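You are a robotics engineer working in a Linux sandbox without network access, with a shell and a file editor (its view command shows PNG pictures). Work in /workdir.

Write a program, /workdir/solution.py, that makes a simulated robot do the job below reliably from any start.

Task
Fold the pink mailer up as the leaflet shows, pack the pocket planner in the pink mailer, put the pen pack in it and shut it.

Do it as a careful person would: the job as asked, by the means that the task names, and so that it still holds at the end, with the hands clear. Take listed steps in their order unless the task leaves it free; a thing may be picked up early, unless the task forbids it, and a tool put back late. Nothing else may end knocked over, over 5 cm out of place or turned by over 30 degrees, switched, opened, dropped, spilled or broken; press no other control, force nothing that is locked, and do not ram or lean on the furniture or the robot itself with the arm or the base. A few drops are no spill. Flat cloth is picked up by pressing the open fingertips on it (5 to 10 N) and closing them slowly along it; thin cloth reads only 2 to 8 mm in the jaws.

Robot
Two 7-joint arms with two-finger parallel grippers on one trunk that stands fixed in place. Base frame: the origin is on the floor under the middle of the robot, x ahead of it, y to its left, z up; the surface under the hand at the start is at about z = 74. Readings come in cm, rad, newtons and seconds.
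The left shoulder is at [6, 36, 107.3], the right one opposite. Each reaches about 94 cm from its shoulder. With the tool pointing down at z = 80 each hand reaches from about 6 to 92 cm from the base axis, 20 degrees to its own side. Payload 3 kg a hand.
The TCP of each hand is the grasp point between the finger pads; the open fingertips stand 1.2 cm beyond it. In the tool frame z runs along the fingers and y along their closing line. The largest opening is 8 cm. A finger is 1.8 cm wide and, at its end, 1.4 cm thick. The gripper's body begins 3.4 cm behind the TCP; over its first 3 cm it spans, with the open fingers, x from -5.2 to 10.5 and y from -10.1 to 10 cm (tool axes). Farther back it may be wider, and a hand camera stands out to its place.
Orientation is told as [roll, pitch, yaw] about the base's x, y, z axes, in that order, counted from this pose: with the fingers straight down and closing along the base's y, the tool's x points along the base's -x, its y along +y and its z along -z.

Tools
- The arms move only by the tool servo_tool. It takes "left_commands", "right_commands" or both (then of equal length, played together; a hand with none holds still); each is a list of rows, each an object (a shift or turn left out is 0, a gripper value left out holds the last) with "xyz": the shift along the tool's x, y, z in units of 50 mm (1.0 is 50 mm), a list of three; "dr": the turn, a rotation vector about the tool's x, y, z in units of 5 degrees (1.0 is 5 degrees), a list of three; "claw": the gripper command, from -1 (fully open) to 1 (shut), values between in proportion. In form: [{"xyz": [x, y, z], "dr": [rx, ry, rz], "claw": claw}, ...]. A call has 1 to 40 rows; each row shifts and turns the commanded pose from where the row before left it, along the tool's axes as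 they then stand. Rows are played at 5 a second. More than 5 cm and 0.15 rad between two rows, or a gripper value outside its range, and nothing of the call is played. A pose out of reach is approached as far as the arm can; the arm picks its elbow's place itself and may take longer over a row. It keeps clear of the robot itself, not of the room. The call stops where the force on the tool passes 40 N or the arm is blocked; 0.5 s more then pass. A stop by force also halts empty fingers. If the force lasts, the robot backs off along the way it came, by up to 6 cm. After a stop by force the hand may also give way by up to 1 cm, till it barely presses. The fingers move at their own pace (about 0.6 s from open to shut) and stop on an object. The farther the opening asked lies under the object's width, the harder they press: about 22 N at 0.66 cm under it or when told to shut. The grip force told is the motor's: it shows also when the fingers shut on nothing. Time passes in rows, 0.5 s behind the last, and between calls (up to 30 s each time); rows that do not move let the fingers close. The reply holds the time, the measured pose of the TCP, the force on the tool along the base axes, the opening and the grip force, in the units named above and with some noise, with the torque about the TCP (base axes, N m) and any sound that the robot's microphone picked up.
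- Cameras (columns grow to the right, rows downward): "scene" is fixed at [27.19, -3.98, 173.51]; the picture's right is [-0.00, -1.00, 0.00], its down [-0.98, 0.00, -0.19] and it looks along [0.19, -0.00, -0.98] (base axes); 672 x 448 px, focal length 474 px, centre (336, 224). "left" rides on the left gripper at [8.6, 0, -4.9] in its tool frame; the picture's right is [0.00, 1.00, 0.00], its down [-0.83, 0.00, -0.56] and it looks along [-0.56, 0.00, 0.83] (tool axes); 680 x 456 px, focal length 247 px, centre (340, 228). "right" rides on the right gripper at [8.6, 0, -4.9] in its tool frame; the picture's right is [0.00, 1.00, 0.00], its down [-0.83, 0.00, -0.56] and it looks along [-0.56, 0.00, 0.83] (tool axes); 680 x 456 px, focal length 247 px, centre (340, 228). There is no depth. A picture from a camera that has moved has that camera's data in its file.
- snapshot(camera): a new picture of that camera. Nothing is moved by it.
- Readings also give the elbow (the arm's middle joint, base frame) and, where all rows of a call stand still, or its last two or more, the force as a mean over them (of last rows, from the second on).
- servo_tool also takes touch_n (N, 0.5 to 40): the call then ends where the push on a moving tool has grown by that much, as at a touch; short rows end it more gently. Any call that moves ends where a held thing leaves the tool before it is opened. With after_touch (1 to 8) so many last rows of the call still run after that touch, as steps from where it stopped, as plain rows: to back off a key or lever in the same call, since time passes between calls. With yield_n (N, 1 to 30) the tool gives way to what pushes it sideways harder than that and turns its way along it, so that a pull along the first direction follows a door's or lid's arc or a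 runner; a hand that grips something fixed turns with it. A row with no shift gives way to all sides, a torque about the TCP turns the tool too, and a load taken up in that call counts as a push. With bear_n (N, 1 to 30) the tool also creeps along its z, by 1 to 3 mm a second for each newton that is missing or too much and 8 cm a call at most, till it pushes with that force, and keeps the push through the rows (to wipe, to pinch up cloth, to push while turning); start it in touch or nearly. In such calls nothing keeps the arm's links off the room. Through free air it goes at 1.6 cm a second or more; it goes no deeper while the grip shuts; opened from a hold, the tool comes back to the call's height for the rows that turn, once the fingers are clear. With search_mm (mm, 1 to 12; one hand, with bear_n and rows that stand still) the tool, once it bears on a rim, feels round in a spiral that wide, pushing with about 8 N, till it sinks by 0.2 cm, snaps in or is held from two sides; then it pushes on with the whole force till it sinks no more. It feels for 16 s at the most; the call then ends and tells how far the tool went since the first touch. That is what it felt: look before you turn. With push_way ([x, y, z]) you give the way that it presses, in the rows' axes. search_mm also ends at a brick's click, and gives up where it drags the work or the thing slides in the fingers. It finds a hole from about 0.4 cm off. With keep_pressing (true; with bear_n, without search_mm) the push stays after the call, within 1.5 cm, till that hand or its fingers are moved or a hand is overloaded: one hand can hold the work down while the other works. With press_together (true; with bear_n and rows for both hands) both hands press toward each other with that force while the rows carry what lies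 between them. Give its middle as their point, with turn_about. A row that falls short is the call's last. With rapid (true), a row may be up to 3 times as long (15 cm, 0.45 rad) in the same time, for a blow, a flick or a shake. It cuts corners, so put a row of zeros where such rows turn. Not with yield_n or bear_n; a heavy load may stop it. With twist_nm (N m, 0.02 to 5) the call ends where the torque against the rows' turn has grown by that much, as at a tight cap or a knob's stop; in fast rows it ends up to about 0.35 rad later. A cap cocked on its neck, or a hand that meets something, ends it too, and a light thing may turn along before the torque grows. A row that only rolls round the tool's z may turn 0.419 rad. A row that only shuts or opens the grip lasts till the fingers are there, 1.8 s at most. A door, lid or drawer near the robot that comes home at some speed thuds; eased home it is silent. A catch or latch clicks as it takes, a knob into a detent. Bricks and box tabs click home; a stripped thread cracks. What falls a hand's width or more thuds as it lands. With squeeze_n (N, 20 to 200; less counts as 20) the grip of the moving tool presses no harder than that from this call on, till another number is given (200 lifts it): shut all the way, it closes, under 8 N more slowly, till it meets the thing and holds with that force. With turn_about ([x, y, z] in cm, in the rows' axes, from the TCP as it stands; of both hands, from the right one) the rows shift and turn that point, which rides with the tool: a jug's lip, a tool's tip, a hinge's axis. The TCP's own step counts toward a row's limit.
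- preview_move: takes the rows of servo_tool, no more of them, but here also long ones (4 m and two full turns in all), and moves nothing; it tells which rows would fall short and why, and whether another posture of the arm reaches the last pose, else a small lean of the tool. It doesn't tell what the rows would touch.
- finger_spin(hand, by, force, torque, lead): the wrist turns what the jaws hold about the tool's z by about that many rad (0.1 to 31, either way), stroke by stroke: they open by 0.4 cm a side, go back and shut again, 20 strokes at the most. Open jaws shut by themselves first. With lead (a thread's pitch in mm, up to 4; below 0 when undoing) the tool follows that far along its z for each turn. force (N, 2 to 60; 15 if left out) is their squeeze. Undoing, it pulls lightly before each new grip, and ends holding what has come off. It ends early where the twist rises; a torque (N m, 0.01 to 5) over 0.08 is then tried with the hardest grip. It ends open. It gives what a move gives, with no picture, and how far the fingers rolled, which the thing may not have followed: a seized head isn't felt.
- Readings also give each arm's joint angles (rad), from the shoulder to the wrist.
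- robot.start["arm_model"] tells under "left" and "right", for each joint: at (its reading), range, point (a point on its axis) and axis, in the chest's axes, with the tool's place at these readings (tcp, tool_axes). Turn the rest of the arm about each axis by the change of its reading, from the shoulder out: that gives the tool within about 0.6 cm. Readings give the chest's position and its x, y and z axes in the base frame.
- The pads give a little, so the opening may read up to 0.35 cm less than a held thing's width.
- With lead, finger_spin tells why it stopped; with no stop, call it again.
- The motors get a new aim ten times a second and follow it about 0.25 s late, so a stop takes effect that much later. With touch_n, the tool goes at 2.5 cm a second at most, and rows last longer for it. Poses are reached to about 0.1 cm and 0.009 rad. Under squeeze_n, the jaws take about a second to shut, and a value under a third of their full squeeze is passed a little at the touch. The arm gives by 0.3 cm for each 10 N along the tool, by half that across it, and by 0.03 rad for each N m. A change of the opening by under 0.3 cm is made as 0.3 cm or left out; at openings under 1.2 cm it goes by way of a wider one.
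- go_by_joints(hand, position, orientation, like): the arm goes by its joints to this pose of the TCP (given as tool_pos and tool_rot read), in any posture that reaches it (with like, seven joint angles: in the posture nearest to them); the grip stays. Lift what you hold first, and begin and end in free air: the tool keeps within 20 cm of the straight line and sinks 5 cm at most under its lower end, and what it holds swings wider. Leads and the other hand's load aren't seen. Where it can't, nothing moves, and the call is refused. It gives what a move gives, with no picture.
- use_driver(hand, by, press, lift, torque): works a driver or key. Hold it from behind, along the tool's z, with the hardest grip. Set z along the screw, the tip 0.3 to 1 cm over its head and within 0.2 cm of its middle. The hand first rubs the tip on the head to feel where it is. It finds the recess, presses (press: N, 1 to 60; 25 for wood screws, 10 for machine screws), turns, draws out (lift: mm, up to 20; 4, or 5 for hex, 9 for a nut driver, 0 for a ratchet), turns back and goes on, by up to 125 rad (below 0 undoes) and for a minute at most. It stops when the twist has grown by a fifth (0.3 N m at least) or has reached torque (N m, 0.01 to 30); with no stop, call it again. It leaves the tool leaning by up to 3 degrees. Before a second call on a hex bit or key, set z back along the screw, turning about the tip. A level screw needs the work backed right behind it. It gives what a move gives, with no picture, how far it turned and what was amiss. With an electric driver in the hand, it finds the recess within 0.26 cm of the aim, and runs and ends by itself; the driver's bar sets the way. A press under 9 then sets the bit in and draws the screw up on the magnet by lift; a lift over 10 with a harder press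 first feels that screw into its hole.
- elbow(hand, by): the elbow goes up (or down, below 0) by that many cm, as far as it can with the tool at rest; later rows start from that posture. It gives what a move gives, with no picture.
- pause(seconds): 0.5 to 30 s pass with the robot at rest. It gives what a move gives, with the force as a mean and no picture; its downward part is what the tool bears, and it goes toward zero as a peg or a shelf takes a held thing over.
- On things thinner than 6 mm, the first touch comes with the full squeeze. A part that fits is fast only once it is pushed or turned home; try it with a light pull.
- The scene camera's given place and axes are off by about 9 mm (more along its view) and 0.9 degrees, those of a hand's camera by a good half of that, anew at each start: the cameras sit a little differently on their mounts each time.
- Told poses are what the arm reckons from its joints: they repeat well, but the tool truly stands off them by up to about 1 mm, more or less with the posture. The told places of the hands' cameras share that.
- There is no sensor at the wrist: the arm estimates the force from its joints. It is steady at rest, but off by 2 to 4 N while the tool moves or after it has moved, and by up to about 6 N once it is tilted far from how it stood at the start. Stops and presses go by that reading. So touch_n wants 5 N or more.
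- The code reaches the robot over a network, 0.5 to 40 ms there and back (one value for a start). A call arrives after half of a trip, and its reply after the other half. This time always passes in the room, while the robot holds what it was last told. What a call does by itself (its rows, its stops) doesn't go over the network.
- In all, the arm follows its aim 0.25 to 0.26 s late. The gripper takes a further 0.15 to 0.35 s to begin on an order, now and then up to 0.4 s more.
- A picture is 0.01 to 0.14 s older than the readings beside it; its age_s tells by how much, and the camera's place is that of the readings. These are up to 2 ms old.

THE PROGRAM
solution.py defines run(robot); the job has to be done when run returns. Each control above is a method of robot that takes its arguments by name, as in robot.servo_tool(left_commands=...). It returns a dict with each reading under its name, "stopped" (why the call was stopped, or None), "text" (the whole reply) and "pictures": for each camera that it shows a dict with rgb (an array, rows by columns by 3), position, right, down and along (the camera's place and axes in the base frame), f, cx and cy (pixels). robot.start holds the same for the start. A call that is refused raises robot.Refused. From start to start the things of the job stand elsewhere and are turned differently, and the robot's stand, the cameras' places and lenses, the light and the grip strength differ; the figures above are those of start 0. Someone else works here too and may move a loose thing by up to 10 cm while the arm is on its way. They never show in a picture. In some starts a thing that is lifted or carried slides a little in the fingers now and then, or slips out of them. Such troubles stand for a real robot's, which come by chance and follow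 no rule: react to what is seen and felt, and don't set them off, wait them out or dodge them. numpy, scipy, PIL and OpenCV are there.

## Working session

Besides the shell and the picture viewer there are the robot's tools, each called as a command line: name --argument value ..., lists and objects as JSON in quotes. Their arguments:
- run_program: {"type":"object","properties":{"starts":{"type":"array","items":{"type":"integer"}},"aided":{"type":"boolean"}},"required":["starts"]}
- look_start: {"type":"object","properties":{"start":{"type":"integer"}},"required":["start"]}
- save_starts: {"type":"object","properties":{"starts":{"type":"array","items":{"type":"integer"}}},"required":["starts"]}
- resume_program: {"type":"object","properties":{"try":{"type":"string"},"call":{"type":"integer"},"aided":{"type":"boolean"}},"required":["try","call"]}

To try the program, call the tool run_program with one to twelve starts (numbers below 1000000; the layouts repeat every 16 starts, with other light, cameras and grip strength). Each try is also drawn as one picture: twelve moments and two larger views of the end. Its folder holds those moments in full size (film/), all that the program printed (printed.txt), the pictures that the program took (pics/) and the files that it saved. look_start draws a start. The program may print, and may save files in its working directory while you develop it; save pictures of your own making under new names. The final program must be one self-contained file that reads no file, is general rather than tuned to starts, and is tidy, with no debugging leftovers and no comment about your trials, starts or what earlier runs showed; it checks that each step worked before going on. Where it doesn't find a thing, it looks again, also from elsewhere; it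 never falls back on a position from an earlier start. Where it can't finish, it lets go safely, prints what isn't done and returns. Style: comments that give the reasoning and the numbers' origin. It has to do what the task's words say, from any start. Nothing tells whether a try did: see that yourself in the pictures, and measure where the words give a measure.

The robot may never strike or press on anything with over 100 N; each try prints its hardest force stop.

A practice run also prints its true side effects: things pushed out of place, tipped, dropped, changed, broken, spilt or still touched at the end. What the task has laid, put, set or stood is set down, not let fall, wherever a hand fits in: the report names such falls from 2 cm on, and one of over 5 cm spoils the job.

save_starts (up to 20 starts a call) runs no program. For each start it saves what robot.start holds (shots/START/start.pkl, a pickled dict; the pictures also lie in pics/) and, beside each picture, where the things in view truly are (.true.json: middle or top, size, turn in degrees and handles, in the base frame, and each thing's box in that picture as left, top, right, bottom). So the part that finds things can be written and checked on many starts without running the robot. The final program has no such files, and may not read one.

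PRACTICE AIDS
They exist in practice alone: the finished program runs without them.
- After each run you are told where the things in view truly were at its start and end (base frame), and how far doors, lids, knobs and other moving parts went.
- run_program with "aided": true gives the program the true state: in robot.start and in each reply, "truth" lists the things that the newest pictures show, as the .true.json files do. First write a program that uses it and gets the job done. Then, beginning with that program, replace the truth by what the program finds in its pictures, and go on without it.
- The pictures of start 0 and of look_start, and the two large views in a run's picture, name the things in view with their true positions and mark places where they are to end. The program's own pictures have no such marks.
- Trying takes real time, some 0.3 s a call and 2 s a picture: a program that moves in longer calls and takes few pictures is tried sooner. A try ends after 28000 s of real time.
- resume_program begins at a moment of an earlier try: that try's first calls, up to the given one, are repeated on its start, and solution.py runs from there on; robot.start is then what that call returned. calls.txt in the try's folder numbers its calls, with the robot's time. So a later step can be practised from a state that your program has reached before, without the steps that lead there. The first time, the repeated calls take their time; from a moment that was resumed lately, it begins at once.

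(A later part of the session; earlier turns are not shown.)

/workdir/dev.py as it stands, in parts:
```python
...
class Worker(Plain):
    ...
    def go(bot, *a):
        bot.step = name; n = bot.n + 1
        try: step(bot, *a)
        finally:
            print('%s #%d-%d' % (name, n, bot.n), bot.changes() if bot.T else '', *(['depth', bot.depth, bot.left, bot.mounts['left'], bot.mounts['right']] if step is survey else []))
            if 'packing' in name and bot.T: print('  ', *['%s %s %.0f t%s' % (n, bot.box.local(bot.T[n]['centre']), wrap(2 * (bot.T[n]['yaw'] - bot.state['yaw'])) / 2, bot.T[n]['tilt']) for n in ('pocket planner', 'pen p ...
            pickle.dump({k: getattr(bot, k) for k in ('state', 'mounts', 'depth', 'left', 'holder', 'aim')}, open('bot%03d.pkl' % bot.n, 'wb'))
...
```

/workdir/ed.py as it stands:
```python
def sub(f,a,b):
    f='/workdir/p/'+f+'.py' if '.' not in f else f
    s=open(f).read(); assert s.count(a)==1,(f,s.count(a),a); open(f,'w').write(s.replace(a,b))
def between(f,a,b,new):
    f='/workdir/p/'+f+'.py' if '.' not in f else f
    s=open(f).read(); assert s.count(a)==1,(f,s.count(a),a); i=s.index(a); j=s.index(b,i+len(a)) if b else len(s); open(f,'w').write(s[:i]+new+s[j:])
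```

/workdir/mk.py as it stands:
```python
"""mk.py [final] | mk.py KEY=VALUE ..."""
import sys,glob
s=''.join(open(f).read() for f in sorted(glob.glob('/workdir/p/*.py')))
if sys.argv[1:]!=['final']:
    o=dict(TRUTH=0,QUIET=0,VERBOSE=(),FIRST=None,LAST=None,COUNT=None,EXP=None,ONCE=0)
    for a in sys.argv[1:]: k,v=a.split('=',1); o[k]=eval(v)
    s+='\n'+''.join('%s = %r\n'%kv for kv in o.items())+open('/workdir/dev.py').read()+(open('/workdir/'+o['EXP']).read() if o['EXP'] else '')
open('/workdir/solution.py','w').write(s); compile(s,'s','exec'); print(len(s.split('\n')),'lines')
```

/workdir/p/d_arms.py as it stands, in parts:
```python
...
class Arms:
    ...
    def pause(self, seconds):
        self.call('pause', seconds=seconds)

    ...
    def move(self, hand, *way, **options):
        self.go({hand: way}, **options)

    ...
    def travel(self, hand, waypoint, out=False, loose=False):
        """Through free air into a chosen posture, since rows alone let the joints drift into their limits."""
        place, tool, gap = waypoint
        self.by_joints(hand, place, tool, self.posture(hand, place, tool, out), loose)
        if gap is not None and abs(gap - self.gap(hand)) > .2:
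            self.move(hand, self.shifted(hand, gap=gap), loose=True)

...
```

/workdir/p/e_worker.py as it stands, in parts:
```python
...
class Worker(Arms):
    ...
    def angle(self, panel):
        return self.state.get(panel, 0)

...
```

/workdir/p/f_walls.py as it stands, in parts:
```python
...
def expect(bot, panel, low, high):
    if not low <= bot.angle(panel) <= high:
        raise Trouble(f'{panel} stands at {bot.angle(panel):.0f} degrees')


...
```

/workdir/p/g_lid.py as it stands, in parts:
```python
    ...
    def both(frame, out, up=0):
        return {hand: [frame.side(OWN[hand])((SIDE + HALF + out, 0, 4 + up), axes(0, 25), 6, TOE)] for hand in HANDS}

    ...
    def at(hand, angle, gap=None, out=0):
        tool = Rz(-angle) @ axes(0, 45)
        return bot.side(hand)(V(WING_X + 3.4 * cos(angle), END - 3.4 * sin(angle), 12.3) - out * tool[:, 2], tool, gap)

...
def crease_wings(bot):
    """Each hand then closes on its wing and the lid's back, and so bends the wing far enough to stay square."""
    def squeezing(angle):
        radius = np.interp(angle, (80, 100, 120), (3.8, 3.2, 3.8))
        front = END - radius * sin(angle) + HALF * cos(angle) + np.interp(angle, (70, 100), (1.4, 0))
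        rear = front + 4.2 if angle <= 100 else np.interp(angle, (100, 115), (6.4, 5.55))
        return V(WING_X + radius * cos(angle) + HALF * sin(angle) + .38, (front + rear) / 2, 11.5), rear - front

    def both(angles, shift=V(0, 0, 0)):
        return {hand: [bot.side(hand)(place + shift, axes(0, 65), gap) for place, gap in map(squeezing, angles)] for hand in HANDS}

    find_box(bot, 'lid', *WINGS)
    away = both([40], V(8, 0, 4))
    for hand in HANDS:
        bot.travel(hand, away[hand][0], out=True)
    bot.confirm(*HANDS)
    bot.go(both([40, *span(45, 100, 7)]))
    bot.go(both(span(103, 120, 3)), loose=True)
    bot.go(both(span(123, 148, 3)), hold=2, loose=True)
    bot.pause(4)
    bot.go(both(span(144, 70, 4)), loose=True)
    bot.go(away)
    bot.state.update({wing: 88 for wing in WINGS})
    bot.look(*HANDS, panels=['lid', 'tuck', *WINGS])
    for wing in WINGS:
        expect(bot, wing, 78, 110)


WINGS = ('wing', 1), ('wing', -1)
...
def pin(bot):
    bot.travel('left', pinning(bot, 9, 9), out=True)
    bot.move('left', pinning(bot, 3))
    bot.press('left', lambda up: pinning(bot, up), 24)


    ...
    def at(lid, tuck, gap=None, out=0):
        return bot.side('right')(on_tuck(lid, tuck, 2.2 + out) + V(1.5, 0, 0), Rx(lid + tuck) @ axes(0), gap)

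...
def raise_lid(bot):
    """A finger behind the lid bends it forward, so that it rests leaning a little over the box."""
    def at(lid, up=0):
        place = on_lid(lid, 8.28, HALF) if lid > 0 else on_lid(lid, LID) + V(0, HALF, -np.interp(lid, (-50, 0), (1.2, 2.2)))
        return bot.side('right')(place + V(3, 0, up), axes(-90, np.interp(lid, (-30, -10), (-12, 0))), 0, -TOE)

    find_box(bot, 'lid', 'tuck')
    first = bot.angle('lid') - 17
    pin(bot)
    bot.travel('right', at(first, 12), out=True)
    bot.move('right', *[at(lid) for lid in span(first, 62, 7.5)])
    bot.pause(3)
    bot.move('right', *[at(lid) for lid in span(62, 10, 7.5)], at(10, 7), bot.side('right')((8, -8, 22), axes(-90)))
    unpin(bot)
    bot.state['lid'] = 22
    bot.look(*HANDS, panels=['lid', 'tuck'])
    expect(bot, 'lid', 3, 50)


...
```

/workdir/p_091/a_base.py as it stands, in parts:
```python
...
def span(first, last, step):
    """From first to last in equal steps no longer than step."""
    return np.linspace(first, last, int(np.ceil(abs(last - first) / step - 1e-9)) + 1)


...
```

```bash
cd /workdir; grep -A14 "^packing the pen" runs/103*/trace.txt | tail -13 | cut -c1-130; grep -B8 "^raising the lid" runs/103*/trace.txt | cut -c1-130
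```

```text
   #433 L[17.2 -0.0 16.0] F[2 -0 -0] g6.16 R[-18.3 -4.6 27.5] F[0 0 0] g7.96 M[-0.1 -0.2 0.1] 0 t0 
   #434 L[8.2 0.0 10.0] F[3 -0 -1] g6.16 R[-18.3 -4.5 27.5] F[0 0 0] g7.96 M[-0.1 -0.2 0.1] 0 t0 
   #435 L[8.2 0.0 7.8] F[2 -2 -1] g6.16 R[-18.3 -4.5 27.5] F[-0 0 0] g7.96 M[-0.1 -0.2 0.1] 0 t0 
   #436 L[8.1 0.0 7.0] F[3 -0 10] g6.16 R[-18.3 -4.5 27.5] F[-0 0 1] g7.96 M[-0.1 -0.2 0.1] 0 t0 
   #437 L[8.1 0.0 7.0] F[3 -0 16] g6.16 R[-18.3 -4.5 27.5] F[-0 0 0] g7.96 M[-0.1 -0.2 0.1] 0 t0 
   #438 L[8.1 0.0 7.0] F[2 -1 20] g6.16 R[-18.3 -4.5 27.5] F[0 0 1] g7.96 M[-0.1 -0.2 0.1] 0 t0 
   #439 L[8.0 0.0 7.0] F[3 -0 24] g6.16 R[-18.3 -4.5 27.5] F[-0 0 1] g7.96 M[-0.1 -0.2 0.1] 0 t0 
   #441 L[8.1 0.0 7.0] F[3 -1 24] g6.16 R[-3.1 16.1 20.8] F[-0 -1 0] g0.00 M[-0.1 -0.2 0.1] 0 t0 
   #442 L[8.1 0.0 7.0] F[2 -1 24] g6.16 R[-3.0 -0.9 10.1] F[0 1 4] g0.00 M[-0.1 -0.2 0.1] 0 t0 L=59
   #444 L[8.0 0.0 7.0] F[4 -0 23] g6.16 R[-8.1 -8.0 22.0] F[0 -0 1] g0.00 M[-0.1 -0.2 0.1] 0 t0 L=22
   #445 L[17.2 0.0 16.0] F[2 -1 -0] g6.16 R[-8.0 -8.0 22.0] F[0 -0 1] g0.00 M[-0.1 -0.2 0.1] 0 t0 
   #447 L[18.1 -4.6 27.4] F[2 0 1] g7.96 R[-8.0 -8.0 22.0] F[1 -0 1] g0.00 M[-0.1 -0.2 0.1] 0 t0 
   #449 L[18.1 -4.6 27.4] F[3 0 -1] g7.96 R[-18.1 -4.6 27.5] F[-1 1 -1] g8.00 M[-0.1 -0.2 0.1] 0 t0 
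   #438 L[8.1 0.0 7.0] F[2 -1 20] g6.16 R[-18.3 -4.5 27.5] F[0 0 1] g7.96 M[-0.1 -0.2 0.1] 0 t0 
   #439 L[8.0 0.0 7.0] F[3 -0 24] g6.16 R[-18.3 -4.5 27.5] F[-0 0 1] g7.96 M[-0.1 -0.2 0.1] 0 t0 
   #441 L[8.1 0.0 7.0] F[3 -1 24] g6.16 R[-3.1 16.1 20.8] F[-0 -1 0] g0.00 M[-0.1 -0.2 0.1] 0 t0 
   #442 L[8.1 0.0 7.0] F[2 -1 24] g6.16 R[-3.0 -0.9 10.1] F[0 1 4] g0.00 M[-0.1 -0.2 0.1] 0 t0 L=59
   #444 L[8.0 0.0 7.0] F[4 -0 23] g6.16 R[-8.1 -8.0 22.0] F[0 -0 1] g0.00 M[-0.1 -0.2 0.1] 0 t0 L=22
   #445 L[17.2 0.0 16.0] F[2 -1 -0] g6.16 R[-8.0 -8.0 22.0] F[0 -0 1] g0.00 M[-0.1 -0.2 0.1] 0 t0 
   #447 L[18.1 -4.6 27.4] F[2 0 1] g7.96 R[-8.0 -8.0 22.0] F[1 -0 1] g0.00 M[-0.1 -0.2 0.1] 0 t0 
   #449 L[18.1 -4.6 27.4] F[3 0 -1] g7.96 R[-18.1 -4.6 27.5] F[-1 1 -1] g8.00 M[-0.1 -0.2 0.1] 0 t0 
raising the lid #428-451 
```

```bash
cd /workdir; cat > e40.py <<'EOF'
from ed import *
sub('g_lid','''so bends the wing far enough to stay square."""''','''so bends the wing far enough to stay a little past square.
    One that is 5 degrees short of it would land on the side wall when the lid comes down."""''')
sub('g_lid',"span(123, 148, 3)), hold=2, loose=True)\n    bot.pause(4)\n    bot.go(both(span(144, 70, 4)), loose=True)","span(123, 159, 3)), hold=2, loose=True)\n    bot.pause(5)\n    bot.go(both(span(154, 70, 4)), loose=True)")
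sub('g_lid',"{wing: 88 for wing in WINGS}","{wing: 94 for wing in WINGS}")
sub('g_lid',"expect(bot, wing, 78, 110)","expect(bot, wing, 85, 112)")
sub('g_lid',"""    first = bot.angle('lid') - 17
    pin(bot)
    bot.travel('right', at(first, 12), out=True)
    bot.move('right', *[at(lid) for lid in span(first, 62, 7.5)])
""","""    if bot.angle('lid') > -20:      # a wing has caught on a side wall
        crease_wings(bot)
    first = bot.angle('lid') - 17
    pin(bot)
    bot.travel('right', at(first, 12), out=True)
    bot.move('right', *[at(lid) for lid in span(first, 0, 7.5)])
    bot.move('right', *[at(lid) for lid in span(6, 62, 7)], touch_n=11)
""")
sub('g_lid',"expect(bot, 'lid', 3, 50)","expect(bot, 'lid', 10, 50)")
EOF
python e40.py; python mk.py TRUTH=2 QUIET=0 "VERBOSE=('',)"
```

```text
1579 lines
```

run_program --starts '[120,121,122,123,124,125,126,127,128,131]' --aided true

```text
start 120: the program ran to its end; ended at 929 s after 513 calls; force stops 0; side effects: none; picture: runs/105_start120/film.png
truly, at the start (base frame, cm): pink mailer middle [53.4, 9.0, 74.1], turned -74.0 degrees; pocket planner middle [50.3, -33.4, 75.2], turned -86.0 degrees; pink mailer inside top [53.8, 9.2, 74.3], turned -74.0 degrees; pen pack middle [60.1, -33.1, 75.2], turned -91.0 degrees; pink mailer back wall middle [61.5, 11.4, 74.1], turned to -0.0 degrees (shut 90.0, open 0.0); pink mailer left back ear middle [58.3, 21.8, 74.1], turned to 0.0 degrees (shut 90.0, open 0.0); pink mailer lid middle [69.3, 13.6, 74.1], turned to -0.0 degrees (shut 90.0, open 0.0); pink mailer left outer wall middle [50.2, 20.4, 74.1], turned to -0.0 degrees (shut 90.0, open 0.0); pink mailer left lid wing middle [66.6, 23.1, 74.1], turned to 0.0 degrees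 (shut 90.0, open 0.0); pink mailer left wall top middle [49.2, 23.5, 74.1], turned to 0.0 degrees (shut 90.0, open 0.0); pink mailer right back ear middle [64.3, 0.9, 74.1], turned to 0.0 degrees (shut 90.0, open 0.0); pink mailer left inner wall middle [48.4, 26.6, 74.1], turned to 0.0 degrees (shut 90.0, open 0.0); pink mailer front wall middle [45.4, 6.7, 74.1], turned to 0.0 degrees (shut 90.0, open 0.0); pink mailer left front ear middle [42.5, 17.2, 74.1], turned to -0.0 degrees (shut 90.0, open 0.0); pink mailer right lid wing middle [72.1, 4.2, 74.1], turned to 0.0 degrees (shut 90.0, open 0.0); pink mailer tuck flap middle [76.8, 15.8, 74.1], turned to -0.0 degrees (shut 90.0, open 0.0)
truly, at the end (base frame, cm): order tray middle [55.1, -33.3, 74.5], turned -88.0 degrees; pink mailer left wall top middle [56.3, -3.7, 80.1], turned to 88.9 degrees (shut 90.0, open 0.0); pink mailer left outer wall middle [56.3, -4.0, 77.1], turned to 89.5 degrees (shut 90.0, open 0.0); pink mailer left inner wall middle [56.3, -3.3, 77.2], turned to 90.4 degrees (shut 90.0, open 0.0); pink mailer left lid wing middle [56.2, -2.7, 77.7], turned to 95.6 degrees (shut 90.0, open 0.0); pink mailer right wall top middle [55.5, 13.3, 80.0], turned to 94.5 degrees (shut 90.0, open 0.0); pink mailer right outer wall middle [55.5, 13.7, 77.1], turned to 89.6 degrees (shut 90.0, open 0.0); pink mailer lid middle [55.9, 4.8, 79.8], turned to 91.4 degrees (shut 90.0, open 0.0); pink mailer right inner wall middle [55.5, 13.0, 77.1], turned to 84.8 degrees (shut 90.0, open 0.0); pink mailer right lid wing middle [55.4, 12.4, 77.7], turned to 93.2 degrees (shut 90.0, open 0.0); pink mailer back wall middle [50.6, 4.6, 77.1], turned to 91.2 degrees (shut 90.0, open 0.0)
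truly, parts that move: pink mailer back wall turns from 90 (shut) to 0 (open) degrees: -0 at the start, -0 to 147.4 on the way, 91.2 at the end; pink mailer left back ear turns from 90 (shut) to 0 (open) degrees: 0 at the start, -26.2 to 158.2 on the way, 89.5 at the end; pink mailer lid turns from 90 (shut) to 0 (open) degrees: -0 at the start, -88.6 to 91.4 on the way, 91.4 at the end; pink mailer left outer wall turns from 90 (shut) to 0 (open) degrees: -0 at the start, -0.6 to 90.4 on the way, 89.5 at the end; pink mailer left lid wing turns from 90 (shut) to 0 (open) degrees: 0 at the start, -0.7 to 162.7 on the way, 95.6 at the end; pink mailer left wall top turns from 90 (shut) to 0 (open) degrees: 0 at the start, -0.4 to 99.4 on the way, 88.9 at the end; pink mailer right back ear turns from 90 (shut) to 0 (open) degrees: 0 at the start, -26.2 to 154.6 on the way, 89.5 at the end; pink mailer left inner wall turns from 90 (shut) to 0 (open) degrees: 0 at the start, 0 to 104.5 on the way, 90.4 at the end
Trouble while raising the front wall: front stands at 2 degrees.
The mailer is folded, packed and shut.

start 121: the program ran to its end; ended at 907 s after 517 calls; force stops 2, the hardest at 40 N; side effects: none; picture: runs/105_start121/film.png
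truly, at the start (base frame, cm): pink mailer middle [53.9, 13.7, 74.1], turned -27.0 degrees; pocket planner middle [58.6, -18.9, 75.2], turned -111.0 degrees; pink mailer inside top [54.1, 14.1, 74.3], turned -27.0 degrees; pen pack middle [67.6, -22.6, 75.2], turned -116.0 degrees; pink mailer back wall middle [57.7, 21.2, 74.1], turned to -0.0 degrees (shut 90.0, open 0.0); order tray middle [63.0, -20.7, 74.5], turned -113.0 degrees; pink mailer lid middle [61.4, 28.5, 74.1], turned to -0.0 degrees (shut 90.0, open 0.0); pink mailer left back ear middle [47.9, 26.0, 74.1], turned to 0.0 degrees (shut 90.0, open 0.0); pink mailer left lid wing middle [52.6, 33.0, 74.1], turned to 0.0 degrees (shut 90.0, open 0.0); pink mailer left outer wall middle [43.4, 19.1, 74.1], turned to -0.0 degrees (shut 90.0, open 0.0); pink mailer tuck flap middle [64.9, 35.4, 74.1], turned to -0.0 degrees (shut 90.0, open 0.0); pink mailer right back ear middle [67.3, 16.1, 74.1], turned to 0.0 degrees (shut 90.0, open 0.0); pink mailer right lid wing middle [70.2, 24.0, 74.1], turned to 0.0 degrees (shut 90.0, open 0.0); pink mailer left wall top middle [40.4, 20.5, 74.1], turned to -0.0 degrees (shut 90.0, open 0.0); pink mailer left inner wall middle [37.5, 22.0, 74.1], turned to -0.0 degrees (shut 90.0, open 0.0); pink mailer right outer wall middle [64.4, 8.4, 74.1], turned to -0.0 degrees (shut 90.0, open 0.0)
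truly, at the end (base frame, cm): order tray middle [63.0, -20.7, 74.5], turned -113.0 degrees; pink mailer left wall top middle [55.4, -2.3, 80.1], turned to 88.8 degrees (shut 90.0, open 0.0); pink mailer left outer wall middle [55.4, -2.7, 77.1], turned to 89.5 degrees (shut 90.0, open 0.0); pink mailer left lid wing middle [55.3, -1.4, 77.7], turned to 93.4 degrees (shut 90.0, open 0.0); pink mailer left inner wall middle [55.4, -2.0, 77.2], turned to 90.5 degrees (shut 90.0, open 0.0); pink mailer right wall top middle [54.5, 14.7, 80.0], turned to 94.8 degrees (shut 90.0, open 0.0); pink mailer right outer wall middle [54.5, 15.0, 77.1], turned to 89.6 degrees (shut 90.0, open 0.0); pink mailer right inner wall middle [54.5, 14.3, 77.1], turned to 84.7 degrees (shut 90.0, open 0.0); pink mailer right lid wing middle [54.5, 13.7, 77.7], turned to 94.3 degrees (shut 90.0, open 0.0)
truly, parts that move: pink mailer back wall turns from 90 (shut) to 0 (open) degrees: -0 at the start, -0 to 146.2 on the way, 91 at the end; pink mailer lid turns from 90 (shut) to 0 (open) degrees: -0 at the start, -89.2 to 90.9 on the way, 90.9 at the end; pink mailer left back ear turns from 90 (shut) to 0 (open) degrees: 0 at the start, -23 to 156.9 on the way, 89.5 at the end; pink mailer left lid wing turns from 90 (shut) to 0 (open) degrees: 0 at the start, -1 to 159.1 on the way, 93.4 at the end; pink mailer left outer wall turns from 90 (shut) to 0 (open) degrees: -0 at the start, -0.4 to 90.4 on the way, 89.5 at the end; pink mailer tuck flap turns from 90 (shut) to 0 (open) degrees: -0 at the start, -0 to 118.3 on the way, 88.7 at the end; pink mailer right back ear turns from 90 (shut) to 0 (open) degrees: 0 at the start, -23 to 156 on the way, 89.5 at the end; pink mailer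 right lid wing turns from 90 (shut) to 0 (open) degrees: 0 at the start, 0 to 160.4 on the way, 94.3 at the end
Trouble while raising the front wall: stopped in row 29 (left hand): the force on the tool passed its limit at
Trouble while creasing the walls: stopped in row 5 (right hand): the force on the tool passed its limit at 40 
The mailer is folded, packed and shut.

start 122: the program ran to its end; ended at 970 s after 542 calls; force stops 2, the hardest at 41 N; side effects: none; picture: runs/105_start122/film.png
truly, at the start (base frame, cm): pink mailer middle [65.7, 7.9, 74.1], turned -154.0 degrees; pocket planner middle [62.0, -34.5, 75.2], turned -61.0 degrees; pink mailer inside top [65.9, 7.5, 74.3], turned -154.0 degrees; pen pack middle [70.8, -30.0, 75.2], turned -66.0 degrees; order tray middle [66.3, -32.3, 74.5], turned -63.0 degrees; pink mailer front wall middle [62.1, 15.4, 74.1], turned to 0.0 degrees (shut 90.0, open 0.0); pink mailer right front ear middle [52.3, 10.6, 74.1], turned to -0.0 degrees (shut 90.0, open 0.0); pink mailer right lid wing middle [64.0, -11.4, 74.1], turned to 0.0 degrees (shut 90.0, open 0.0); pink mailer right outer wall middle [55.1, 2.8, 74.1], turned to -0.0 degrees (shut 90.0, open 0.0); pink mailer left front ear middle [71.9, 20.0, 74.1], turned to -0.0 degrees (shut 90.0, open 0.0); pink mailer right wall top middle [52.1, 1.3, 74.1], turned to 0.0 degrees (shut 90.0, open 0.0); pink mailer right inner wall middle [49.2, -0.1, 74.1], turned to 0.0 degrees (shut 90.0, open 0.0); pink mailer left outer wall middle [76.3, 13.0, 74.1], turned to -0.0 degrees (shut 90.0, open 0.0); pink mailer right back ear middle [59.5, -4.2, 74.1], turned to 0.0 degrees (shut 90.0, open 0.0); pink mailer back wall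 middle [69.3, 0.3, 74.1], turned to -0.0 degrees (shut 90.0, open 0.0); pink mailer left wall top middle [79.3, 14.4, 74.1], turned to 0.0 degrees (shut 90.0, open 0.0)
truly, at the end (base frame, cm): order tray middle [66.3, -32.3, 74.5], turned -63.0 degrees; pink mailer left wall top middle [54.5, -2.8, 80.1], turned to 88.5 degrees (shut 90.0, open 0.0); pink mailer left outer wall middle [54.5, -3.1, 77.1], turned to 89.5 degrees (shut 90.0, open 0.0); pink mailer left lid wing middle [54.4, -1.9, 77.7], turned to 91.8 degrees (shut 90.0, open 0.0); pink mailer left inner wall middle [54.5, -2.4, 77.2], turned to 90.8 degrees (shut 90.0, open 0.0); pink mailer right wall top middle [54.3, 14.3, 80.0], turned to 93.8 degrees (shut 90.0, open 0.0); pink mailer right outer wall middle [54.3, 14.6, 77.1], turned to 89.5 degrees (shut 90.0, open 0.0); pink mailer right inner wall middle [54.3, 13.9, 77.1], turned to 85.5 degrees (shut 90.0, open 0.0); pink mailer right lid wing middle [54.2, 13.2, 77.7], turned to 95.1 degrees (shut 90.0, open 0.0); pink mailer lid middle [54.3, 5.7, 79.9], turned to 91.0 degrees (shut 90.0, open 0.0)
truly, parts that move: pink mailer front wall turns from 90 (shut) to 0 (open) degrees: 0 at the start, -19.5 to 143.8 on the way, 89.6 at the end; pink mailer right front ear turns from 90 (shut) to 0 (open) degrees: -0 at the start, -16 to 159.3 on the way, 89.5 at the end; pink mailer right lid wing turns from 90 (shut) to 0 (open) degrees: 0 at the start, 0 to 161.5 on the way, 95.1 at the end; pink mailer right outer wall turns from 90 (shut) to 0 (open) degrees: -0 at the start, -1.3 to 90.4 on the way, 89.5 at the end; pink mailer left front ear turns from 90 (shut) to 0 (open) degrees: -0 at the start, -16 to 159.1 on the way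, 89.5 at the end; pink mailer right wall top turns from 90 (shut) to 0 (open) degrees: 0 at the start, 0 to 95.3 on the way, 93.8 at the end; pink mailer right inner wall turns from 90 (shut) to 0 (open) degrees: 0 at the start, -0.1 to 110.7 on the way, 85.5 at the end; pink mailer left outer wall turns from 90 (shut) to 0 (open) degrees: -0 at the start, -0.6 to 90.4 on the way, 89.5 at the end
Trouble while raising the front wall: stopped in row 8 (right hand): the force on the tool passed its limit at
The mailer is folded, packed and shut.

start 123: the program ran to its end; ended at 929 s after 525 calls; force stops 1, the hardest at 40 N; side effects: none; picture: runs/105_start123/film.png
truly, at the start (base frame, cm): pink mailer middle [50.1, 11.0, 74.1], turned 23.0 degrees; pocket planner middle [41.3, -29.7, 75.2], turned -106.0 degrees; pink mailer inside top [49.9, 11.4, 74.3], turned 23.0 degrees; pen pack middle [50.7, -32.7, 75.2], turned -111.0 degrees; order tray middle [45.9, -31.1, 74.5], turned -108.0 degrees; pink mailer right outer wall middle [60.9, 15.6, 74.1], turned to -0.0 degrees (shut 90.0, open 0.0); pink mailer right back ear middle [56.8, 22.8, 74.1], turned to 0.0 degrees (shut 90.0, open 0.0); pink mailer right wall top middle [63.9, 16.9, 74.1], turned to 0.0 degrees (shut 90.0, open 0.0); pink mailer back wall middle [46.8, 18.7, 74.1], turned to -0.0 degrees (shut 90.0, open 0.0); pink mailer right inner wall middle [66.9, 18.2, 74.1], turned to 0.0 degrees (shut 90.0, open 0.0); pink mailer right front ear middle [63.3, 7.7, 74.1], turned to -0.0 degrees (shut 90.0, open 0.0); pink mailer right lid wing middle [52.6, 30.1, 74.1], turned to 0.0 degrees (shut 90.0, open 0.0); pink mailer front wall middle [53.3, 3.4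, 74.1], turned to 0.0 degrees (shut 90.0, open 0.0); pink mailer lid middle [43.6, 26.2, 74.1], turned to -0.0 degrees (shut 90.0, open 0.0); pink mailer left back ear middle [36.9, 14.3, 74.1], turned to 0.0 degrees (shut 90.0, open 0.0); pink mailer left outer wall middle [39.2, 6.4, 74.1], turned to -0.0 degrees (shut 90.0, open 0.0)
truly, at the end (base frame, cm): order tray middle [45.9, -31.1, 74.5], turned -108.0 degrees; pink mailer left wall top middle [54.3, -3.4, 80.1], turned to 88.6 degrees (shut 90.0, open 0.0); pink mailer left outer wall middle [54.3, -3.8, 77.1], turned to 89.5 degrees (shut 90.0, open 0.0); pink mailer left lid wing middle [54.2, -2.5, 77.7], turned to 93.4 degrees (shut 90.0, open 0.0); pink mailer left inner wall middle [54.3, -3.0, 77.2], turned to 90.7 degrees (shut 90.0, open 0.0); ink pad block middle [56.0, 72.2, 75.2], turned -90.0 degrees; pink mailer right wall top middle [54.2, 13.6, 80.1], turned to 89.4 degrees (shut 90.0, open 0.0); pink mailer right outer wall middle [54.2, 14.0, 77.1], turned to 89.5 degrees (shut 90.0, open 0.0); pink mailer right inner wall middle [54.2, 13.2, 77.2], turned to 89.9 degrees (shut 90.0, open 0.0); pink mailer right lid wing middle [54.1, 12.6, 77.7], turned to 94.0 degrees (shut 90.0, open 0.0); pink mailer lid middle [54.2, 5.1, 79.9], turned to 90.5 degrees (shut 90.0, open 0.0)
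truly, parts that move: pink mailer right outer wall turns from 90 (shut) to 0 (open) degrees: -0 at the start, -1.3 to 90.4 on the way, 89.5 at the end; pink mailer right back ear turns from 90 (shut) to 0 (open) degrees: 0 at the start, -23.2 to 157.7 on the way, 89.5 at the end; pink mailer right wall top turns from 90 (shut) to 0 (open) degrees: 0 at the start, -0.1 to 93.6 on the way, 89.4 at the end; pink mailer back wall turns from 90 (shut) to 0 (open) degrees: -0 at the start, -0 to 146.3 on the way, 91.2 at the end; pink mailer right inner wall turns from 90 (shut) to 0 (open) degrees: 0 at the start, -0.3 to 106.9 on the way, 89.9 at the end; pink mailer right front ear turns from 90 (shut) to 0 (open) degrees: -0 at the start, -17.2 to 158.4 on the way, 89.5 at the end; pink mailer right lid wing turns from 90 (shut) to 0 (open) degrees: 0 at the start, 0 to 160.1 on the way, 94 at the end; pink mailer front wall turns from 90 (shut) to 0 (open) degrees: 0 at the start, -19.7 to 144.3 on the way, 89.2 at the end
Trouble while raising the front wall: front stands at 3 degrees.
Trouble while creasing the walls: stopped in row 5 (right hand): the force on the tool passed its limit at 40 
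The mailer is folded, packed and shut.

start 124: the program ran to its end; ended at 928 s after 529 calls; force stops 3, the hardest at 47 N; side effects: none; picture: runs/105_start124/film.png
truly, at the start (base frame, cm): pink mailer middle [60.4, 10.0, 74.1], turned -47.0 degrees; pocket planner middle [54.1, -19.7, 75.2], turned -122.0 degrees; pink mailer inside top [60.6, 10.3, 74.3], turned -47.0 degrees; pen pack middle [62.2, -25.2, 75.2], turned -127.0 degrees; pink mailer back wall middle [66.5, 15.6, 74.1], turned to -0.0 degrees (shut 90.0, open 0.0); pink mailer left back ear middle [59.1, 23.5, 74.1], turned to 0.0 degrees (shut 90.0, open 0.0); pink mailer left outer wall middle [52.4, 18.7, 74.1], turned to -0.0 degrees (shut 90.0, open 0.0); pink mailer left lid wing middle [65.9, 28.5, 74.1], turned to 0.0 degrees (shut 90.0, open 0.0); pink mailer lid middle [72.6, 21.2, 74.1], turned to -0.0 degrees (shut 90.0, open 0.0); pink mailer left wall top middle [50.2, 21.1, 74.1], turned to 0.0 degrees (shut 90.0, open 0.0); pink mailer left inner wall middle [48.0, 23.5, 74.1], turned to 0.0 degrees (shut 90.0, open 0.0); pink mailer front wall middle [54.2, 4.4, 74.1], turned to 0.0 degrees (shut 90.0, open 0.0); pink mailer left front ear middle [47.0, 12.4, 74.1], turned to -0.0 degrees (shut 90.0, open 0.0); pink mailer right back ear middle [73.7, 7.5, 74.1], turned to 0.0 degrees (shut 90.0, open 0.0); pink mailer right outer wall middle [68.3, 1.3, 74.1], turned to -0.0 degrees (shut 90.0, open 0.0); pink mailer right lid wing middle [79.2, 13.9, 74.1], turned to 0.0 degrees (shut 90.0, open 0.0)
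truly, at the end (base frame, cm): order tray middle [58.1, -22.4, 74.5], turned -124.0 degrees; pink mailer left wall top middle [54.3, -4.0, 80.0], turned to 90.7 degrees (shut 90.0, open 0.0); pink mailer left outer wall middle [54.3, -4.4, 77.1], turned to 89.5 degrees (shut 90.0, open 0.0); pink mailer left inner wall middle [54.3, -3.6, 77.1], turned to 88.6 degrees (shut 90.0, open 0.0); pink mailer left lid wing middle [54.2, -3.0, 77.7], turned to 95.2 degrees (shut 90.0, open 0.0); pink mailer right wall top middle [54.8, 13.0, 80.0], turned to 94.1 degrees (shut 90.0, open 0.0); pink mailer lid middle [54.5, 4.5, 79.9], turned to 90.8 degrees (shut 90.0, open 0.0); pink mailer right outer wall middle [54.8, 13.3, 77.1], turned to 89.6 degrees (shut 90.0, open 0.0); pink mailer right inner wall middle [54.8, 12.6, 77.1], turned to 85.2 degrees (shut 90.0, open 0.0); pink mailer right lid wing middle [54.7, 12.1, 77.7], turned to 92.6 degrees (shut 90.0, open 0.0); pink mailer back wall middle [49.2, 4.6, 77.1], turned to 91.1 degrees (shut 90.0, open 0.0)
truly, parts that move: pink mailer back wall turns from 90 (shut) to 0 (open) degrees: -0 at the start, -0 to 147 on the way, 91.1 at the end; pink mailer left back ear turns from 90 (shut) to 0 (open) degrees: 0 at the start, -25.1 to 157.5 on the way, 89.5 at the end; pink mailer left outer wall turns from 90 (shut) to 0 (open) degrees: -0 at the start, -0.3 to 90.4 on the way, 89.5 at the end; pink mailer left lid wing turns from 90 (shut) to 0 (open) degrees: 0 at the start, -0.8 to 162 on the way, 95.2 at the end; pink mailer lid turns from 90 (shut) to 0 (open) degrees: -0 at the start, -88.5 to 90.8 on the way, 90.8 at the end; pink mailer left wall top turns from 90 (shut) to 0 (open) degrees: 0 at the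 start, -0.4 to 98.5 on the way, 90.7 at the end; pink mailer left inner wall turns from 90 (shut) to 0 (open) degrees: 0 at the start, 0 to 109.5 on the way, 88.6 at the end; pink mailer front wall turns from 90 (shut) to 0 (open) degrees: 0 at the start, -19.8 to 144 on the way, 89.3 at the end
Trouble while raising the front wall: front stands at 3 degrees.
The mailer is folded, packed and shut.

start 125: the program ran to its end; ended at 882 s after 494 calls; force stops 2, the hardest at 40 N; side effects: none; picture: runs/105_start125/film.png
truly, at the start (base frame, cm): pink mailer middle [60.6, 17.1, 74.1], turned -110.0 degrees; pocket planner middle [56.0, -29.7, 75.2], turned -71.0 degrees; pink mailer inside top [61.0, 17.0, 74.3], turned -110.0 degrees; pen pack middle [65.3, -26.7, 75.2], turned -76.0 degrees; pink mailer front wall middle [52.8, 19.9, 74.1], turned to 0.0 degrees (shut 90.0, open 0.0); pink mailer right front ear middle [49.3, 9.6, 74.1], turned to -0.0 degrees (shut 90.0, open 0.0); pink mailer right outer wall middle [56.7, 6.0, 74.1], turned to -0.0 degrees (shut 90.0, open 0.0); pink mailer right wall top middle [55.6, 2.9, 74.1], turned to 0.0 degrees (shut 90.0, open 0.0); pink mailer left front ear middle [56.5, 30.1, 74.1], turned to -0.0 degrees (shut 90.0, open 0.0); pink mailer back wall middle [68.5, 14.3, 74.1], turned to -0.0 degrees (shut 90.0, open 0.0); pink mailer left outer wall middle [64.6, 28.2, 74.1], turned to -0.0 degrees (shut 90.0, open 0.0); pink mailer right inner wall middle [54.5, -0.2, 74.1], turned to 0.0 degrees (shut 90.0, open 0.0); pink mailer right back ear middle [64.8, 4.1, 74.1], turned to 0.0 degrees (shut 90.0, open 0.0); order tray middle [60.5, -28.2, 74.5], turned -73.0 degrees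; pink mailer left wall top middle [65.7, 31.3, 74.1], turned to 0.0 degrees (shut 90.0, open 0.0); pink mailer left back ear middle [72.0, 24.6, 74.1], turned to 0.0 degrees (shut 90.0, open 0.0)
truly, at the end (base frame, cm): order tray middle [60.5, -28.2, 74.5], turned -73.0 degrees; pink mailer left wall top middle [54.4, -3.1, 80.1], turned to 88.1 degrees (shut 90.0, open 0.0); pink mailer left outer wall middle [54.4, -3.4, 77.1], turned to 89.5 degrees (shut 90.0, open 0.0); pink mailer left lid wing middle [54.4, -2.1, 77.8], turned to 94.1 degrees (shut 90.0, open 0.0); pink mailer left inner wall middle [54.4, -2.7, 77.2], turned to 91.2 degrees (shut 90.0, open 0.0); pink mailer right wall top middle [54.6, 14.0, 80.0], turned to 94.8 degrees (shut 90.0, open 0.0); pink mailer right outer wall middle [54.6, 14.3, 77.1], turned to 89.6 degrees (shut 90.0, open 0.0); pink mailer right lid wing middle [54.5, 13.0, 77.8], turned to 92.4 degrees (shut 90.0, open 0.0); pink mailer right inner wall middle [54.6, 13.6, 77.1], turned to 84.7 degrees (shut 90.0, open 0.0); pink mailer lid middle [54.5, 5.4, 79.9], turned to 90.4 degrees (shut 90.0, open 0.0)
truly, parts that move: pink mailer front wall turns from 90 (shut) to 0 (open) degrees: 0 at the start, -19.4 to 144.7 on the way, 89.3 at the end; pink mailer right front ear turns from 90 (shut) to 0 (open) degrees: -0 at the start, -18 to 157.2 on the way, 89.5 at the end; pink mailer right outer wall turns from 90 (shut) to 0 (open) degrees: -0 at the start, -1.3 to 90.4 on the way, 89.6 at the end; pink mailer right wall top turns from 90 (shut) to 0 (open) degrees: 0 at the start, 0 to 95.3 on the way, 94.8 at the end; pink mailer left front ear turns from 90 (shut) to 0 (open) degrees: -0 at the start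, -18 to 156.6 on the way, 89.5 at the end; pink mailer back wall turns from 90 (shut) to 0 (open) degrees: -0 at the start, -0 to 145.1 on the way, 91.1 at the end; pink mailer left outer wall turns from 90 (shut) to 0 (open) degrees: -0 at the start, -0.4 to 90.4 on the way, 89.5 at the end; pink mailer right inner wall turns from 90 (shut) to 0 (open) degrees: 0 at the start, -0.1 to 100.5 on the way, 84.7 at the end
Trouble while creasing the walls: stopped in row 5 (right hand): the force on the tool passed its limit at 40 
The mailer is folded, packed and shut.

start 126: the program ran to its end; ended at 966 s after 549 calls; force stops 3, the hardest at 45 N; side effects: none; picture: runs/105_start126/film.png
truly, at the start (base frame, cm): pink mailer middle [43.6, 11.6, 74.1], turned 36.0 degrees; pocket planner middle [43.8, -27.5, 75.2], turned -74.0 degrees; pink mailer inside top [43.3, 11.9, 74.3], turned 36.0 degrees; pen pack middle [53.3, -25.2, 75.2], turned -79.0 degrees; order tray middle [48.4, -26.4, 74.5], turned -76.0 degrees; pink mailer right inner wall middle [58.4, 22.4, 74.1], turned to 0.0 degrees (shut 90.0, open 0.0); pink mailer right wall top middle [55.8, 20.5, 74.1], turned to 0.0 degrees (shut 90.0, open 0.0); pink mailer right outer wall middle [53.1, 18.6, 74.1], turned to -0.0 degrees (shut 90.0, open 0.0); pink mailer right back ear middle [47.5, 24.6, 74.1], turned to 0.0 degrees (shut 90.0, open 0.0); pink mailer right front ear middle [57.2, 11.4, 74.1], turned to -0.0 degrees (shut 90.0, open 0.0); pink mailer right lid wing middle [41.7, 30.8, 74.1], turned to 0.0 degrees (shut 90.0, open 0.0); pink mailer back wall middle [38.6, 18.3, 74.1], turned to -0.0 degrees (shut 90.0, open 0.0); pink mailer front wall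 middle [48.5, 4.9, 74.1], turned to 0.0 degrees (shut 90.0, open 0.0); pink mailer left front ear middle [39.7, -1.5, 74.1], turned to -0.0 degrees (shut 90.0, open 0.0); pink mailer lid middle [33.8, 24.9, 74.1], turned to -0.0 degrees (shut 90.0, open 0.0); mailer leaflet middle [92.6, 3.2, 87.3], turned -91.0 degrees
truly, at the end (base frame, cm): order tray middle [48.4, -26.4, 74.5], turned -76.0 degrees; pink mailer left wall top middle [56.2, -3.1, 80.1], turned to 88.9 degrees (shut 90.0, open 0.0); pink mailer left outer wall middle [56.2, -3.4, 77.1], turned to 89.5 degrees (shut 90.0, open 0.0); pink mailer left lid wing middle [56.1, -2.1, 77.8], turned to 94.6 degrees (shut 90.0, open 0.0); pink mailer left inner wall middle [56.2, -2.7, 77.2], turned to 90.4 degrees (shut 90.0, open 0.0); pink mailer right wall top middle [56.0, 14.0, 80.0], turned to 94.3 degrees (shut 90.0, open 0.0); pink mailer right outer wall middle [56.0, 14.3, 77.1], turned to 89.6 degrees (shut 90.0, open 0.0); pink mailer right lid wing middle [56.0, 13.1, 77.8], turned to 92.8 degrees (shut 90.0, open 0.0); pink mailer right inner wall middle [56.0, 13.6, 77.1], turned to 85.0 degrees (shut 90.0, open 0.0)
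truly, parts that move: pink mailer right inner wall turns from 90 (shut) to 0 (open) degrees: 0 at the start, -0.1 to 99.5 on the way, 85 at the end; pink mailer right wall top turns from 90 (shut) to 0 (open) degrees: 0 at the start, 0 to 95.6 on the way, 94.3 at the end; pink mailer right outer wall turns from 90 (shut) to 0 (open) degrees: -0 at the start, -1.2 to 90.4 on the way, 89.6 at the end; pink mailer right back ear turns from 90 (shut) to 0 (open) degrees: 0 at the start, -25 to 156 on the way, 89.5 at the end; pink mailer right front ear turns from 90 (shut) to 0 (open) degrees: -0 at the start, -15.8 to 159.5 on the way, 89.5 at the end; pink mailer right lid wing turns from 90 (shut) to 0 (open) degrees: 0 at the start, 0 to 170.3 on the way, 92.8 at the end; pink mailer back wall turns from 90 (shut) to 0 (open) degrees: -0 at the start, -0 to 147 on the way, 91 at the end; pink mailer front wall turns from 90 (shut) to 0 (open) degrees: 0 at the start, -20 to 143.8 on the way, 89.3 at the end
Trouble while raising the lid: stopped in row 8 (right hand): the force on the tool changed by as much as was 
The mailer is folded, packed and shut.

start 127: the program ran to its end; ended at 971 s after 543 calls; force stops 3, the hardest at 40 N; side effects: none; picture: runs/105_start127/film.png
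truly, at the start (base frame, cm): pink mailer middle [57.6, -7.0, 74.1], turned 64.0 degrees; pocket planner middle [59.1, -39.6, 75.2], turned -66.0 degrees; pink mailer inside top [57.3, -6.8, 74.3], turned 64.0 degrees; pen pack middle [68.1, -35.9, 75.2], turned -71.0 degrees; pink mailer right outer wall middle [62.8, 3.7, 74.1], turned to -0.0 degrees (shut 90.0, open 0.0); pink mailer right wall top middle [64.2, 6.6, 74.1], turned to 0.0 degrees (shut 90.0, open 0.0); pink mailer right back ear middle [55.0, 6.4, 74.1], turned to 0.0 degrees (shut 90.0, open 0.0); pink mailer right front ear middle [69.8, -0.7, 74.1], turned to -0.0 degrees (shut 90.0, open 0.0); pink mailer left inner wall middle [49.7, -23.4, 74.1], turned to 0.0 degrees (shut 90.0, open 0.0); pink mailer back wall middle [50.1, -3.3, 74.1], turned to -0.0 degrees (shut 90.0, open 0.0); pink mailer right inner wall middle [65.6, 9.5, 74.1], turned to 0.0 degrees (shut 90.0, open 0.0); order tray middle [63.5, -37.8, 74.5], turned -68.0 degrees; pink mailer front wall middle [65.1, -10.6, 74.1], turned to 0.0 degrees (shut 90.0, open 0.0); pink mailer left wall top middle [51.1, -20.5, 74.1], turned to 0.0 degrees (shut 90.0, open 0.0); pink mailer right lid wing middle [47.0, 9.1, 74.1], turned to 0.0 degrees (shut 90.0, open 0.0); pink mailer lid middle [42.7, 0.2, 74.1], turned to -0.0 degrees (shut 90.0, open 0.0)
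truly, at the end (base frame, cm): order tray middle [63.5, -37.8, 74.5], turned -68.0 degrees; pink mailer left wall top middle [54.8, -2.6, 80.1], turned to 87.4 degrees (shut 90.0, open 0.0); pink mailer left outer wall middle [54.8, -2.9, 77.1], turned to 89.5 degrees (shut 90.0, open 0.0); pink mailer left lid wing middle [54.7, -1.6, 77.8], turned to 94.1 degrees (shut 90.0, open 0.0); pink mailer left inner wall middle [54.8, -2.2, 77.2], turned to 91.9 degrees (shut 90.0, open 0.0); pink mailer right wall top middle [54.6, 14.4, 80.0], turned to 94.2 degrees (shut 90.0, open 0.0); pink mailer right outer wall middle [54.6, 14.8, 77.1], turned to 89.6 degrees (shut 90.0, open 0.0); pink mailer right inner wall middle [54.6, 14.1, 77.1], turned to 85.0 degrees (shut 90.0, open 0.0); pink mailer right lid wing middle [54.5, 13.4, 77.8], turned to 95.6 degrees (shut 90.0, open 0.0); pink mailer lid middle [54.6, 5.9, 79.9], turned to 90.2 degrees (shut 90.0, open 0.0)
truly, parts that move: pink mailer right outer wall turns from 90 (shut) to 0 (open) degrees: -0 at the start, -1.6 to 90.4 on the way, 89.6 at the end; pink mailer right wall top turns from 90 (shut) to 0 (open) degrees: 0 at the start, 0 to 95.1 on the way, 94.2 at the end; pink mailer right back ear turns from 90 (shut) to 0 (open) degrees: 0 at the start, -27.8 to 156 on the way, 89.5 at the end; pink mailer right front ear turns from 90 (shut) to 0 (open) degrees: -0 at the start, -14.4 to 159.9 on the way, 89.5 at the end; pink mailer left inner wall turns from 90 (shut) to 0 (open) degrees: 0 at the start, 0 to 109.5 on the way, 91.9 at the end; pink mailer back wall turns from 90 (shut) to 0 (open) degrees: -0 at the start, -0 to 148.2 on the way, 91 at the end; pink mailer right inner wall turns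 from 90 (shut) to 0 (open) degrees: 0 at the start, -0.1 to 109.2 on the way, 85 at the end; pink mailer front wall turns from 90 (shut) to 0 (open) degrees: 0 at the start, -19.9 to 143.3 on the way, 89.4 at the end
Trouble while raising the front wall: stopped in row 29 (right hand): the force on the tool passed its limit a
The mailer is folded, packed and shut.

start 128: the program ran to its end; ended at 887 s after 501 calls; force stops 2, the hardest at 45 N; side effects: none; picture: runs/105_start128/film.png
truly, at the start (base frame, cm): pink mailer middle [50.2, 11.1, 74.1], turned 143.0 degrees; pocket planner middle [39.5, -23.8, 75.2], turned -91.0 degrees; pink mailer inside top [49.9, 10.8, 74.3], turned 143.0 degrees; pen pack middle [49.3, -24.3, 75.2], turned -96.0 degrees; pink mailer front wall middle [55.2, 17.7, 74.1], turned to 0.0 degrees (shut 90.0, open 0.0); pink mailer left front ear middle [63.8, 11.1, 74.1], turned to -0.0 degrees (shut 90.0, open 0.0); pink mailer right front ear middle [46.5, 24.3, 74.1], turned to -0.0 degrees (shut 90.0, open 0.0); order tray middle [44.3, -24.0, 74.5], turned -93.0 degrees; mailer leaflet middle [83.9, 8.0, 87.3], turned -87.0 degrees; pink mailer left outer wall middle [59.5, 4.0, 74.1], turned to -0.0 degrees (shut 90.0, open 0.0); pink mailer right outer wall middle [40.8, 18.3, 74.1], turned to -0.0 degrees (shut 90.0, open 0.0); pink mailer left wall top middle [62.2, 2.0, 74.1], turned to 0.0 degrees (shut 90.0, open 0.0); pink mailer right wall top middle [38.2, 20.3, 74.1], turned to 0.0 degrees (shut 90.0, open 0.0); pink mailer left inner wall middle [64.7, 0.0, 74.1], turned to 0.0 degrees (shut 90.0, open 0.0); pink mailer left lid wing middle [47.9, -8.0, 74.1], turned to 0.0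 degrees (shut 90.0, open 0.0); pink mailer right inner wall middle [35.6, 22.3, 74.1], turned to 0.0 degrees (shut 90.0, open 0.0)
truly, at the end (base frame, cm): order tray middle [44.3, -24.0, 74.5], turned -93.0 degrees; pink mailer left wall top middle [52.8, -2.5, 80.1], turned to 88.1 degrees (shut 90.0, open 0.0); pink mailer left outer wall middle [52.8, -2.8, 77.1], turned to 89.5 degrees (shut 90.0, open 0.0); pink mailer left lid wing middle [52.7, -1.6, 77.7], turned to 92.0 degrees (shut 90.0, open 0.0); pink mailer left inner wall middle [52.7, -2.1, 77.2], turned to 91.2 degrees (shut 90.0, open 0.0); pink mailer right wall top middle [52.0, 14.5, 80.0], turned to 94.2 degrees (shut 90.0, open 0.0); pink mailer right outer wall middle [52.0, 14.9, 77.1], turned to 89.6 degrees (shut 90.0, open 0.0); pink mailer right inner wall middle [52.0, 14.2, 77.1], turned to 85.1 degrees (shut 90.0, open 0.0); pink mailer right lid wing middle [52.0, 13.6, 77.7], turned to 94.5 degrees (shut 90.0, open 0.0); pink mailer lid middle [52.3, 6.0, 79.9], turned to 90.5 degrees (shut 90.0, open 0.0)
truly, parts that move: pink mailer front wall turns from 90 (shut) to 0 (open) degrees: 0 at the start, -20.1 to 143.3 on the way, 89.3 at the end; pink mailer left front ear turns from 90 (shut) to 0 (open) degrees: -0 at the start, -14.4 to 160.1 on the way, 89.5 at the end; pink mailer right front ear turns from 90 (shut) to 0 (open) degrees: -0 at the start, -14.4 to 160.5 on the way, 89.5 at the end; pink mailer left outer wall turns from 90 (shut) to 0 (open) degrees: -0 at the start, -0.6 to 90.4 on the way, 89.5 at the end; pink mailer right outer wall turns from 90 (shut) to 0 (open) degrees: -0 at the start, -1.4 to 90.4 on the way, 89.6 at the end; pink mailer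 left wall top turns from 90 (shut) to 0 (open) degrees: 0 at the start, -0.4 to 99.4 on the way, 88.1 at the end; pink mailer right wall top turns from 90 (shut) to 0 (open) degrees: 0 at the start, 0 to 95 on the way, 94.2 at the end; pink mailer left inner wall turns from 90 (shut) to 0 (open) degrees: 0 at the start, 0 to 110.2 on the way, 91.2 at the end
Trouble while raising the front wall: front stands at 2 degrees.
The mailer is folded, packed and shut.

start 131: the program ran to its end; ended at 866 s after 487 calls; force stops 0; side effects: none; picture: runs/105_start131/film.png
truly, at the start (base frame, cm): pink mailer middle [60.9, 18.0, 74.1], turned 40.0 degrees; pocket planner middle [55.7, -27.4, 75.2], turned -76.0 degrees; pink mailer inside top [60.7, 18.4, 74.3], turned 40.0 degrees; pen pack middle [65.3, -25.4, 75.2], turned -81.0 degrees; pink mailer right outer wall middle [70.0, 25.6, 74.1], turned to -0.0 degrees (shut 90.0, open 0.0); pink mailer right back ear middle [64.1, 31.3, 74.1], turned to 0.0 degrees (shut 90.0, open 0.0); pink mailer right wall top middle [72.6, 27.6, 74.1], turned to 0.0 degrees (shut 90.0, open 0.0); pink mailer back wall middle [55.6, 24.5, 74.1], turned to -0.0 degrees (shut 90.0, open 0.0); pink mailer right front ear middle [74.5, 18.6, 74.1], turned to -0.0 degrees (shut 90.0, open 0.0); pink mailer front wall middle [66.2, 11.6, 74.1], turned to 0.0 degrees (shut 90.0, open 0.0); pink mailer right inner wall middle [75.0, 29.7, 74.1], turned to 0.0 degrees (shut 90.0, open 0.0); pink mailer right lid wing middle [58.0, 37.1, 74.1], turned to 0.0 degrees (shut 90.0, open 0.0); pink mailer lid middle [50.4, 30.8, 74.1], turned to -0.0 degrees (shut 90.0, open 0.0); order tray middle [60.4, -26.4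, 74.5], turned -78.0 degrees; pink mailer left outer wall middle [51.8, 10.5, 74.1], turned to -0.0 degrees (shut 90.0, open 0.0); pink mailer left back ear middle [47.3, 17.5, 74.1], turned to 0.0 degrees (shut 90.0, open 0.0)
truly, at the end (base frame, cm): order tray middle [60.4, -26.4, 74.5], turned -78.0 degrees; pink mailer left wall top middle [54.6, -3.0, 80.1], turned to 88.8 degrees (shut 90.0, open 0.0); pink mailer left outer wall middle [54.6, -3.3, 77.1], turned to 89.5 degrees (shut 90.0, open 0.0); pink mailer left inner wall middle [54.6, -2.6, 77.2], turned to 90.5 degrees (shut 90.0, open 0.0); pink mailer left lid wing middle [54.6, -2.0, 77.7], turned to 94.2 degrees (shut 90.0, open 0.0); pink mailer right wall top middle [54.5, 14.1, 80.0], turned to 94.0 degrees (shut 90.0, open 0.0); pink mailer right outer wall middle [54.5, 14.4, 77.1], turned to 89.6 degrees (shut 90.0, open 0.0); pink mailer right inner wall middle [54.5, 13.7, 77.1], turned to 85.3 degrees (shut 90.0, open 0.0); pink mailer right lid wing middle [54.5, 13.0, 77.7], turned to 95.0 degrees (shut 90.0, open 0.0); pink mailer lid middle [54.5, 5.5, 79.9], turned to 90.6 degrees (shut 90.0, open 0.0)
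truly, parts that move: pink mailer right outer wall turns from 90 (shut) to 0 (open) degrees: -0 at the start, -1 to 90.4 on the way, 89.6 at the end; pink mailer right back ear turns from 90 (shut) to 0 (open) degrees: 0 at the start, -26.6 to 156.7 on the way, 89.5 at the end; pink mailer right wall top turns from 90 (shut) to 0 (open) degrees: 0 at the start, 0 to 95.6 on the way, 94 at the end; pink mailer back wall turns from 90 (shut) to 0 (open) degrees: -0 at the start, -0.1 to 147.5 on the way, 91.2 at the end; pink mailer right front ear turns from 90 (shut) to 0 (open) degrees: -0 at the start, -16.3 to 158.7 on the way, 89.5 at the end; pink mailer front wall turns from 90 (shut) to 0 (open) degrees: 0 at the start, -19.6 to 144 on the way, 89.2 at the end; pink mailer right inner wall turns from 90 (shut) to 0 (open) degrees: 0 at the start, -0.1 to 110.3 on the way, 85.3 at the end; pink mailer right lid wing turns from 90 (shut) to 0 (open) degrees: 0 at the start, 0 to 161.6 on the way, 95 at the end
The mailer is folded, packed and shut.
```

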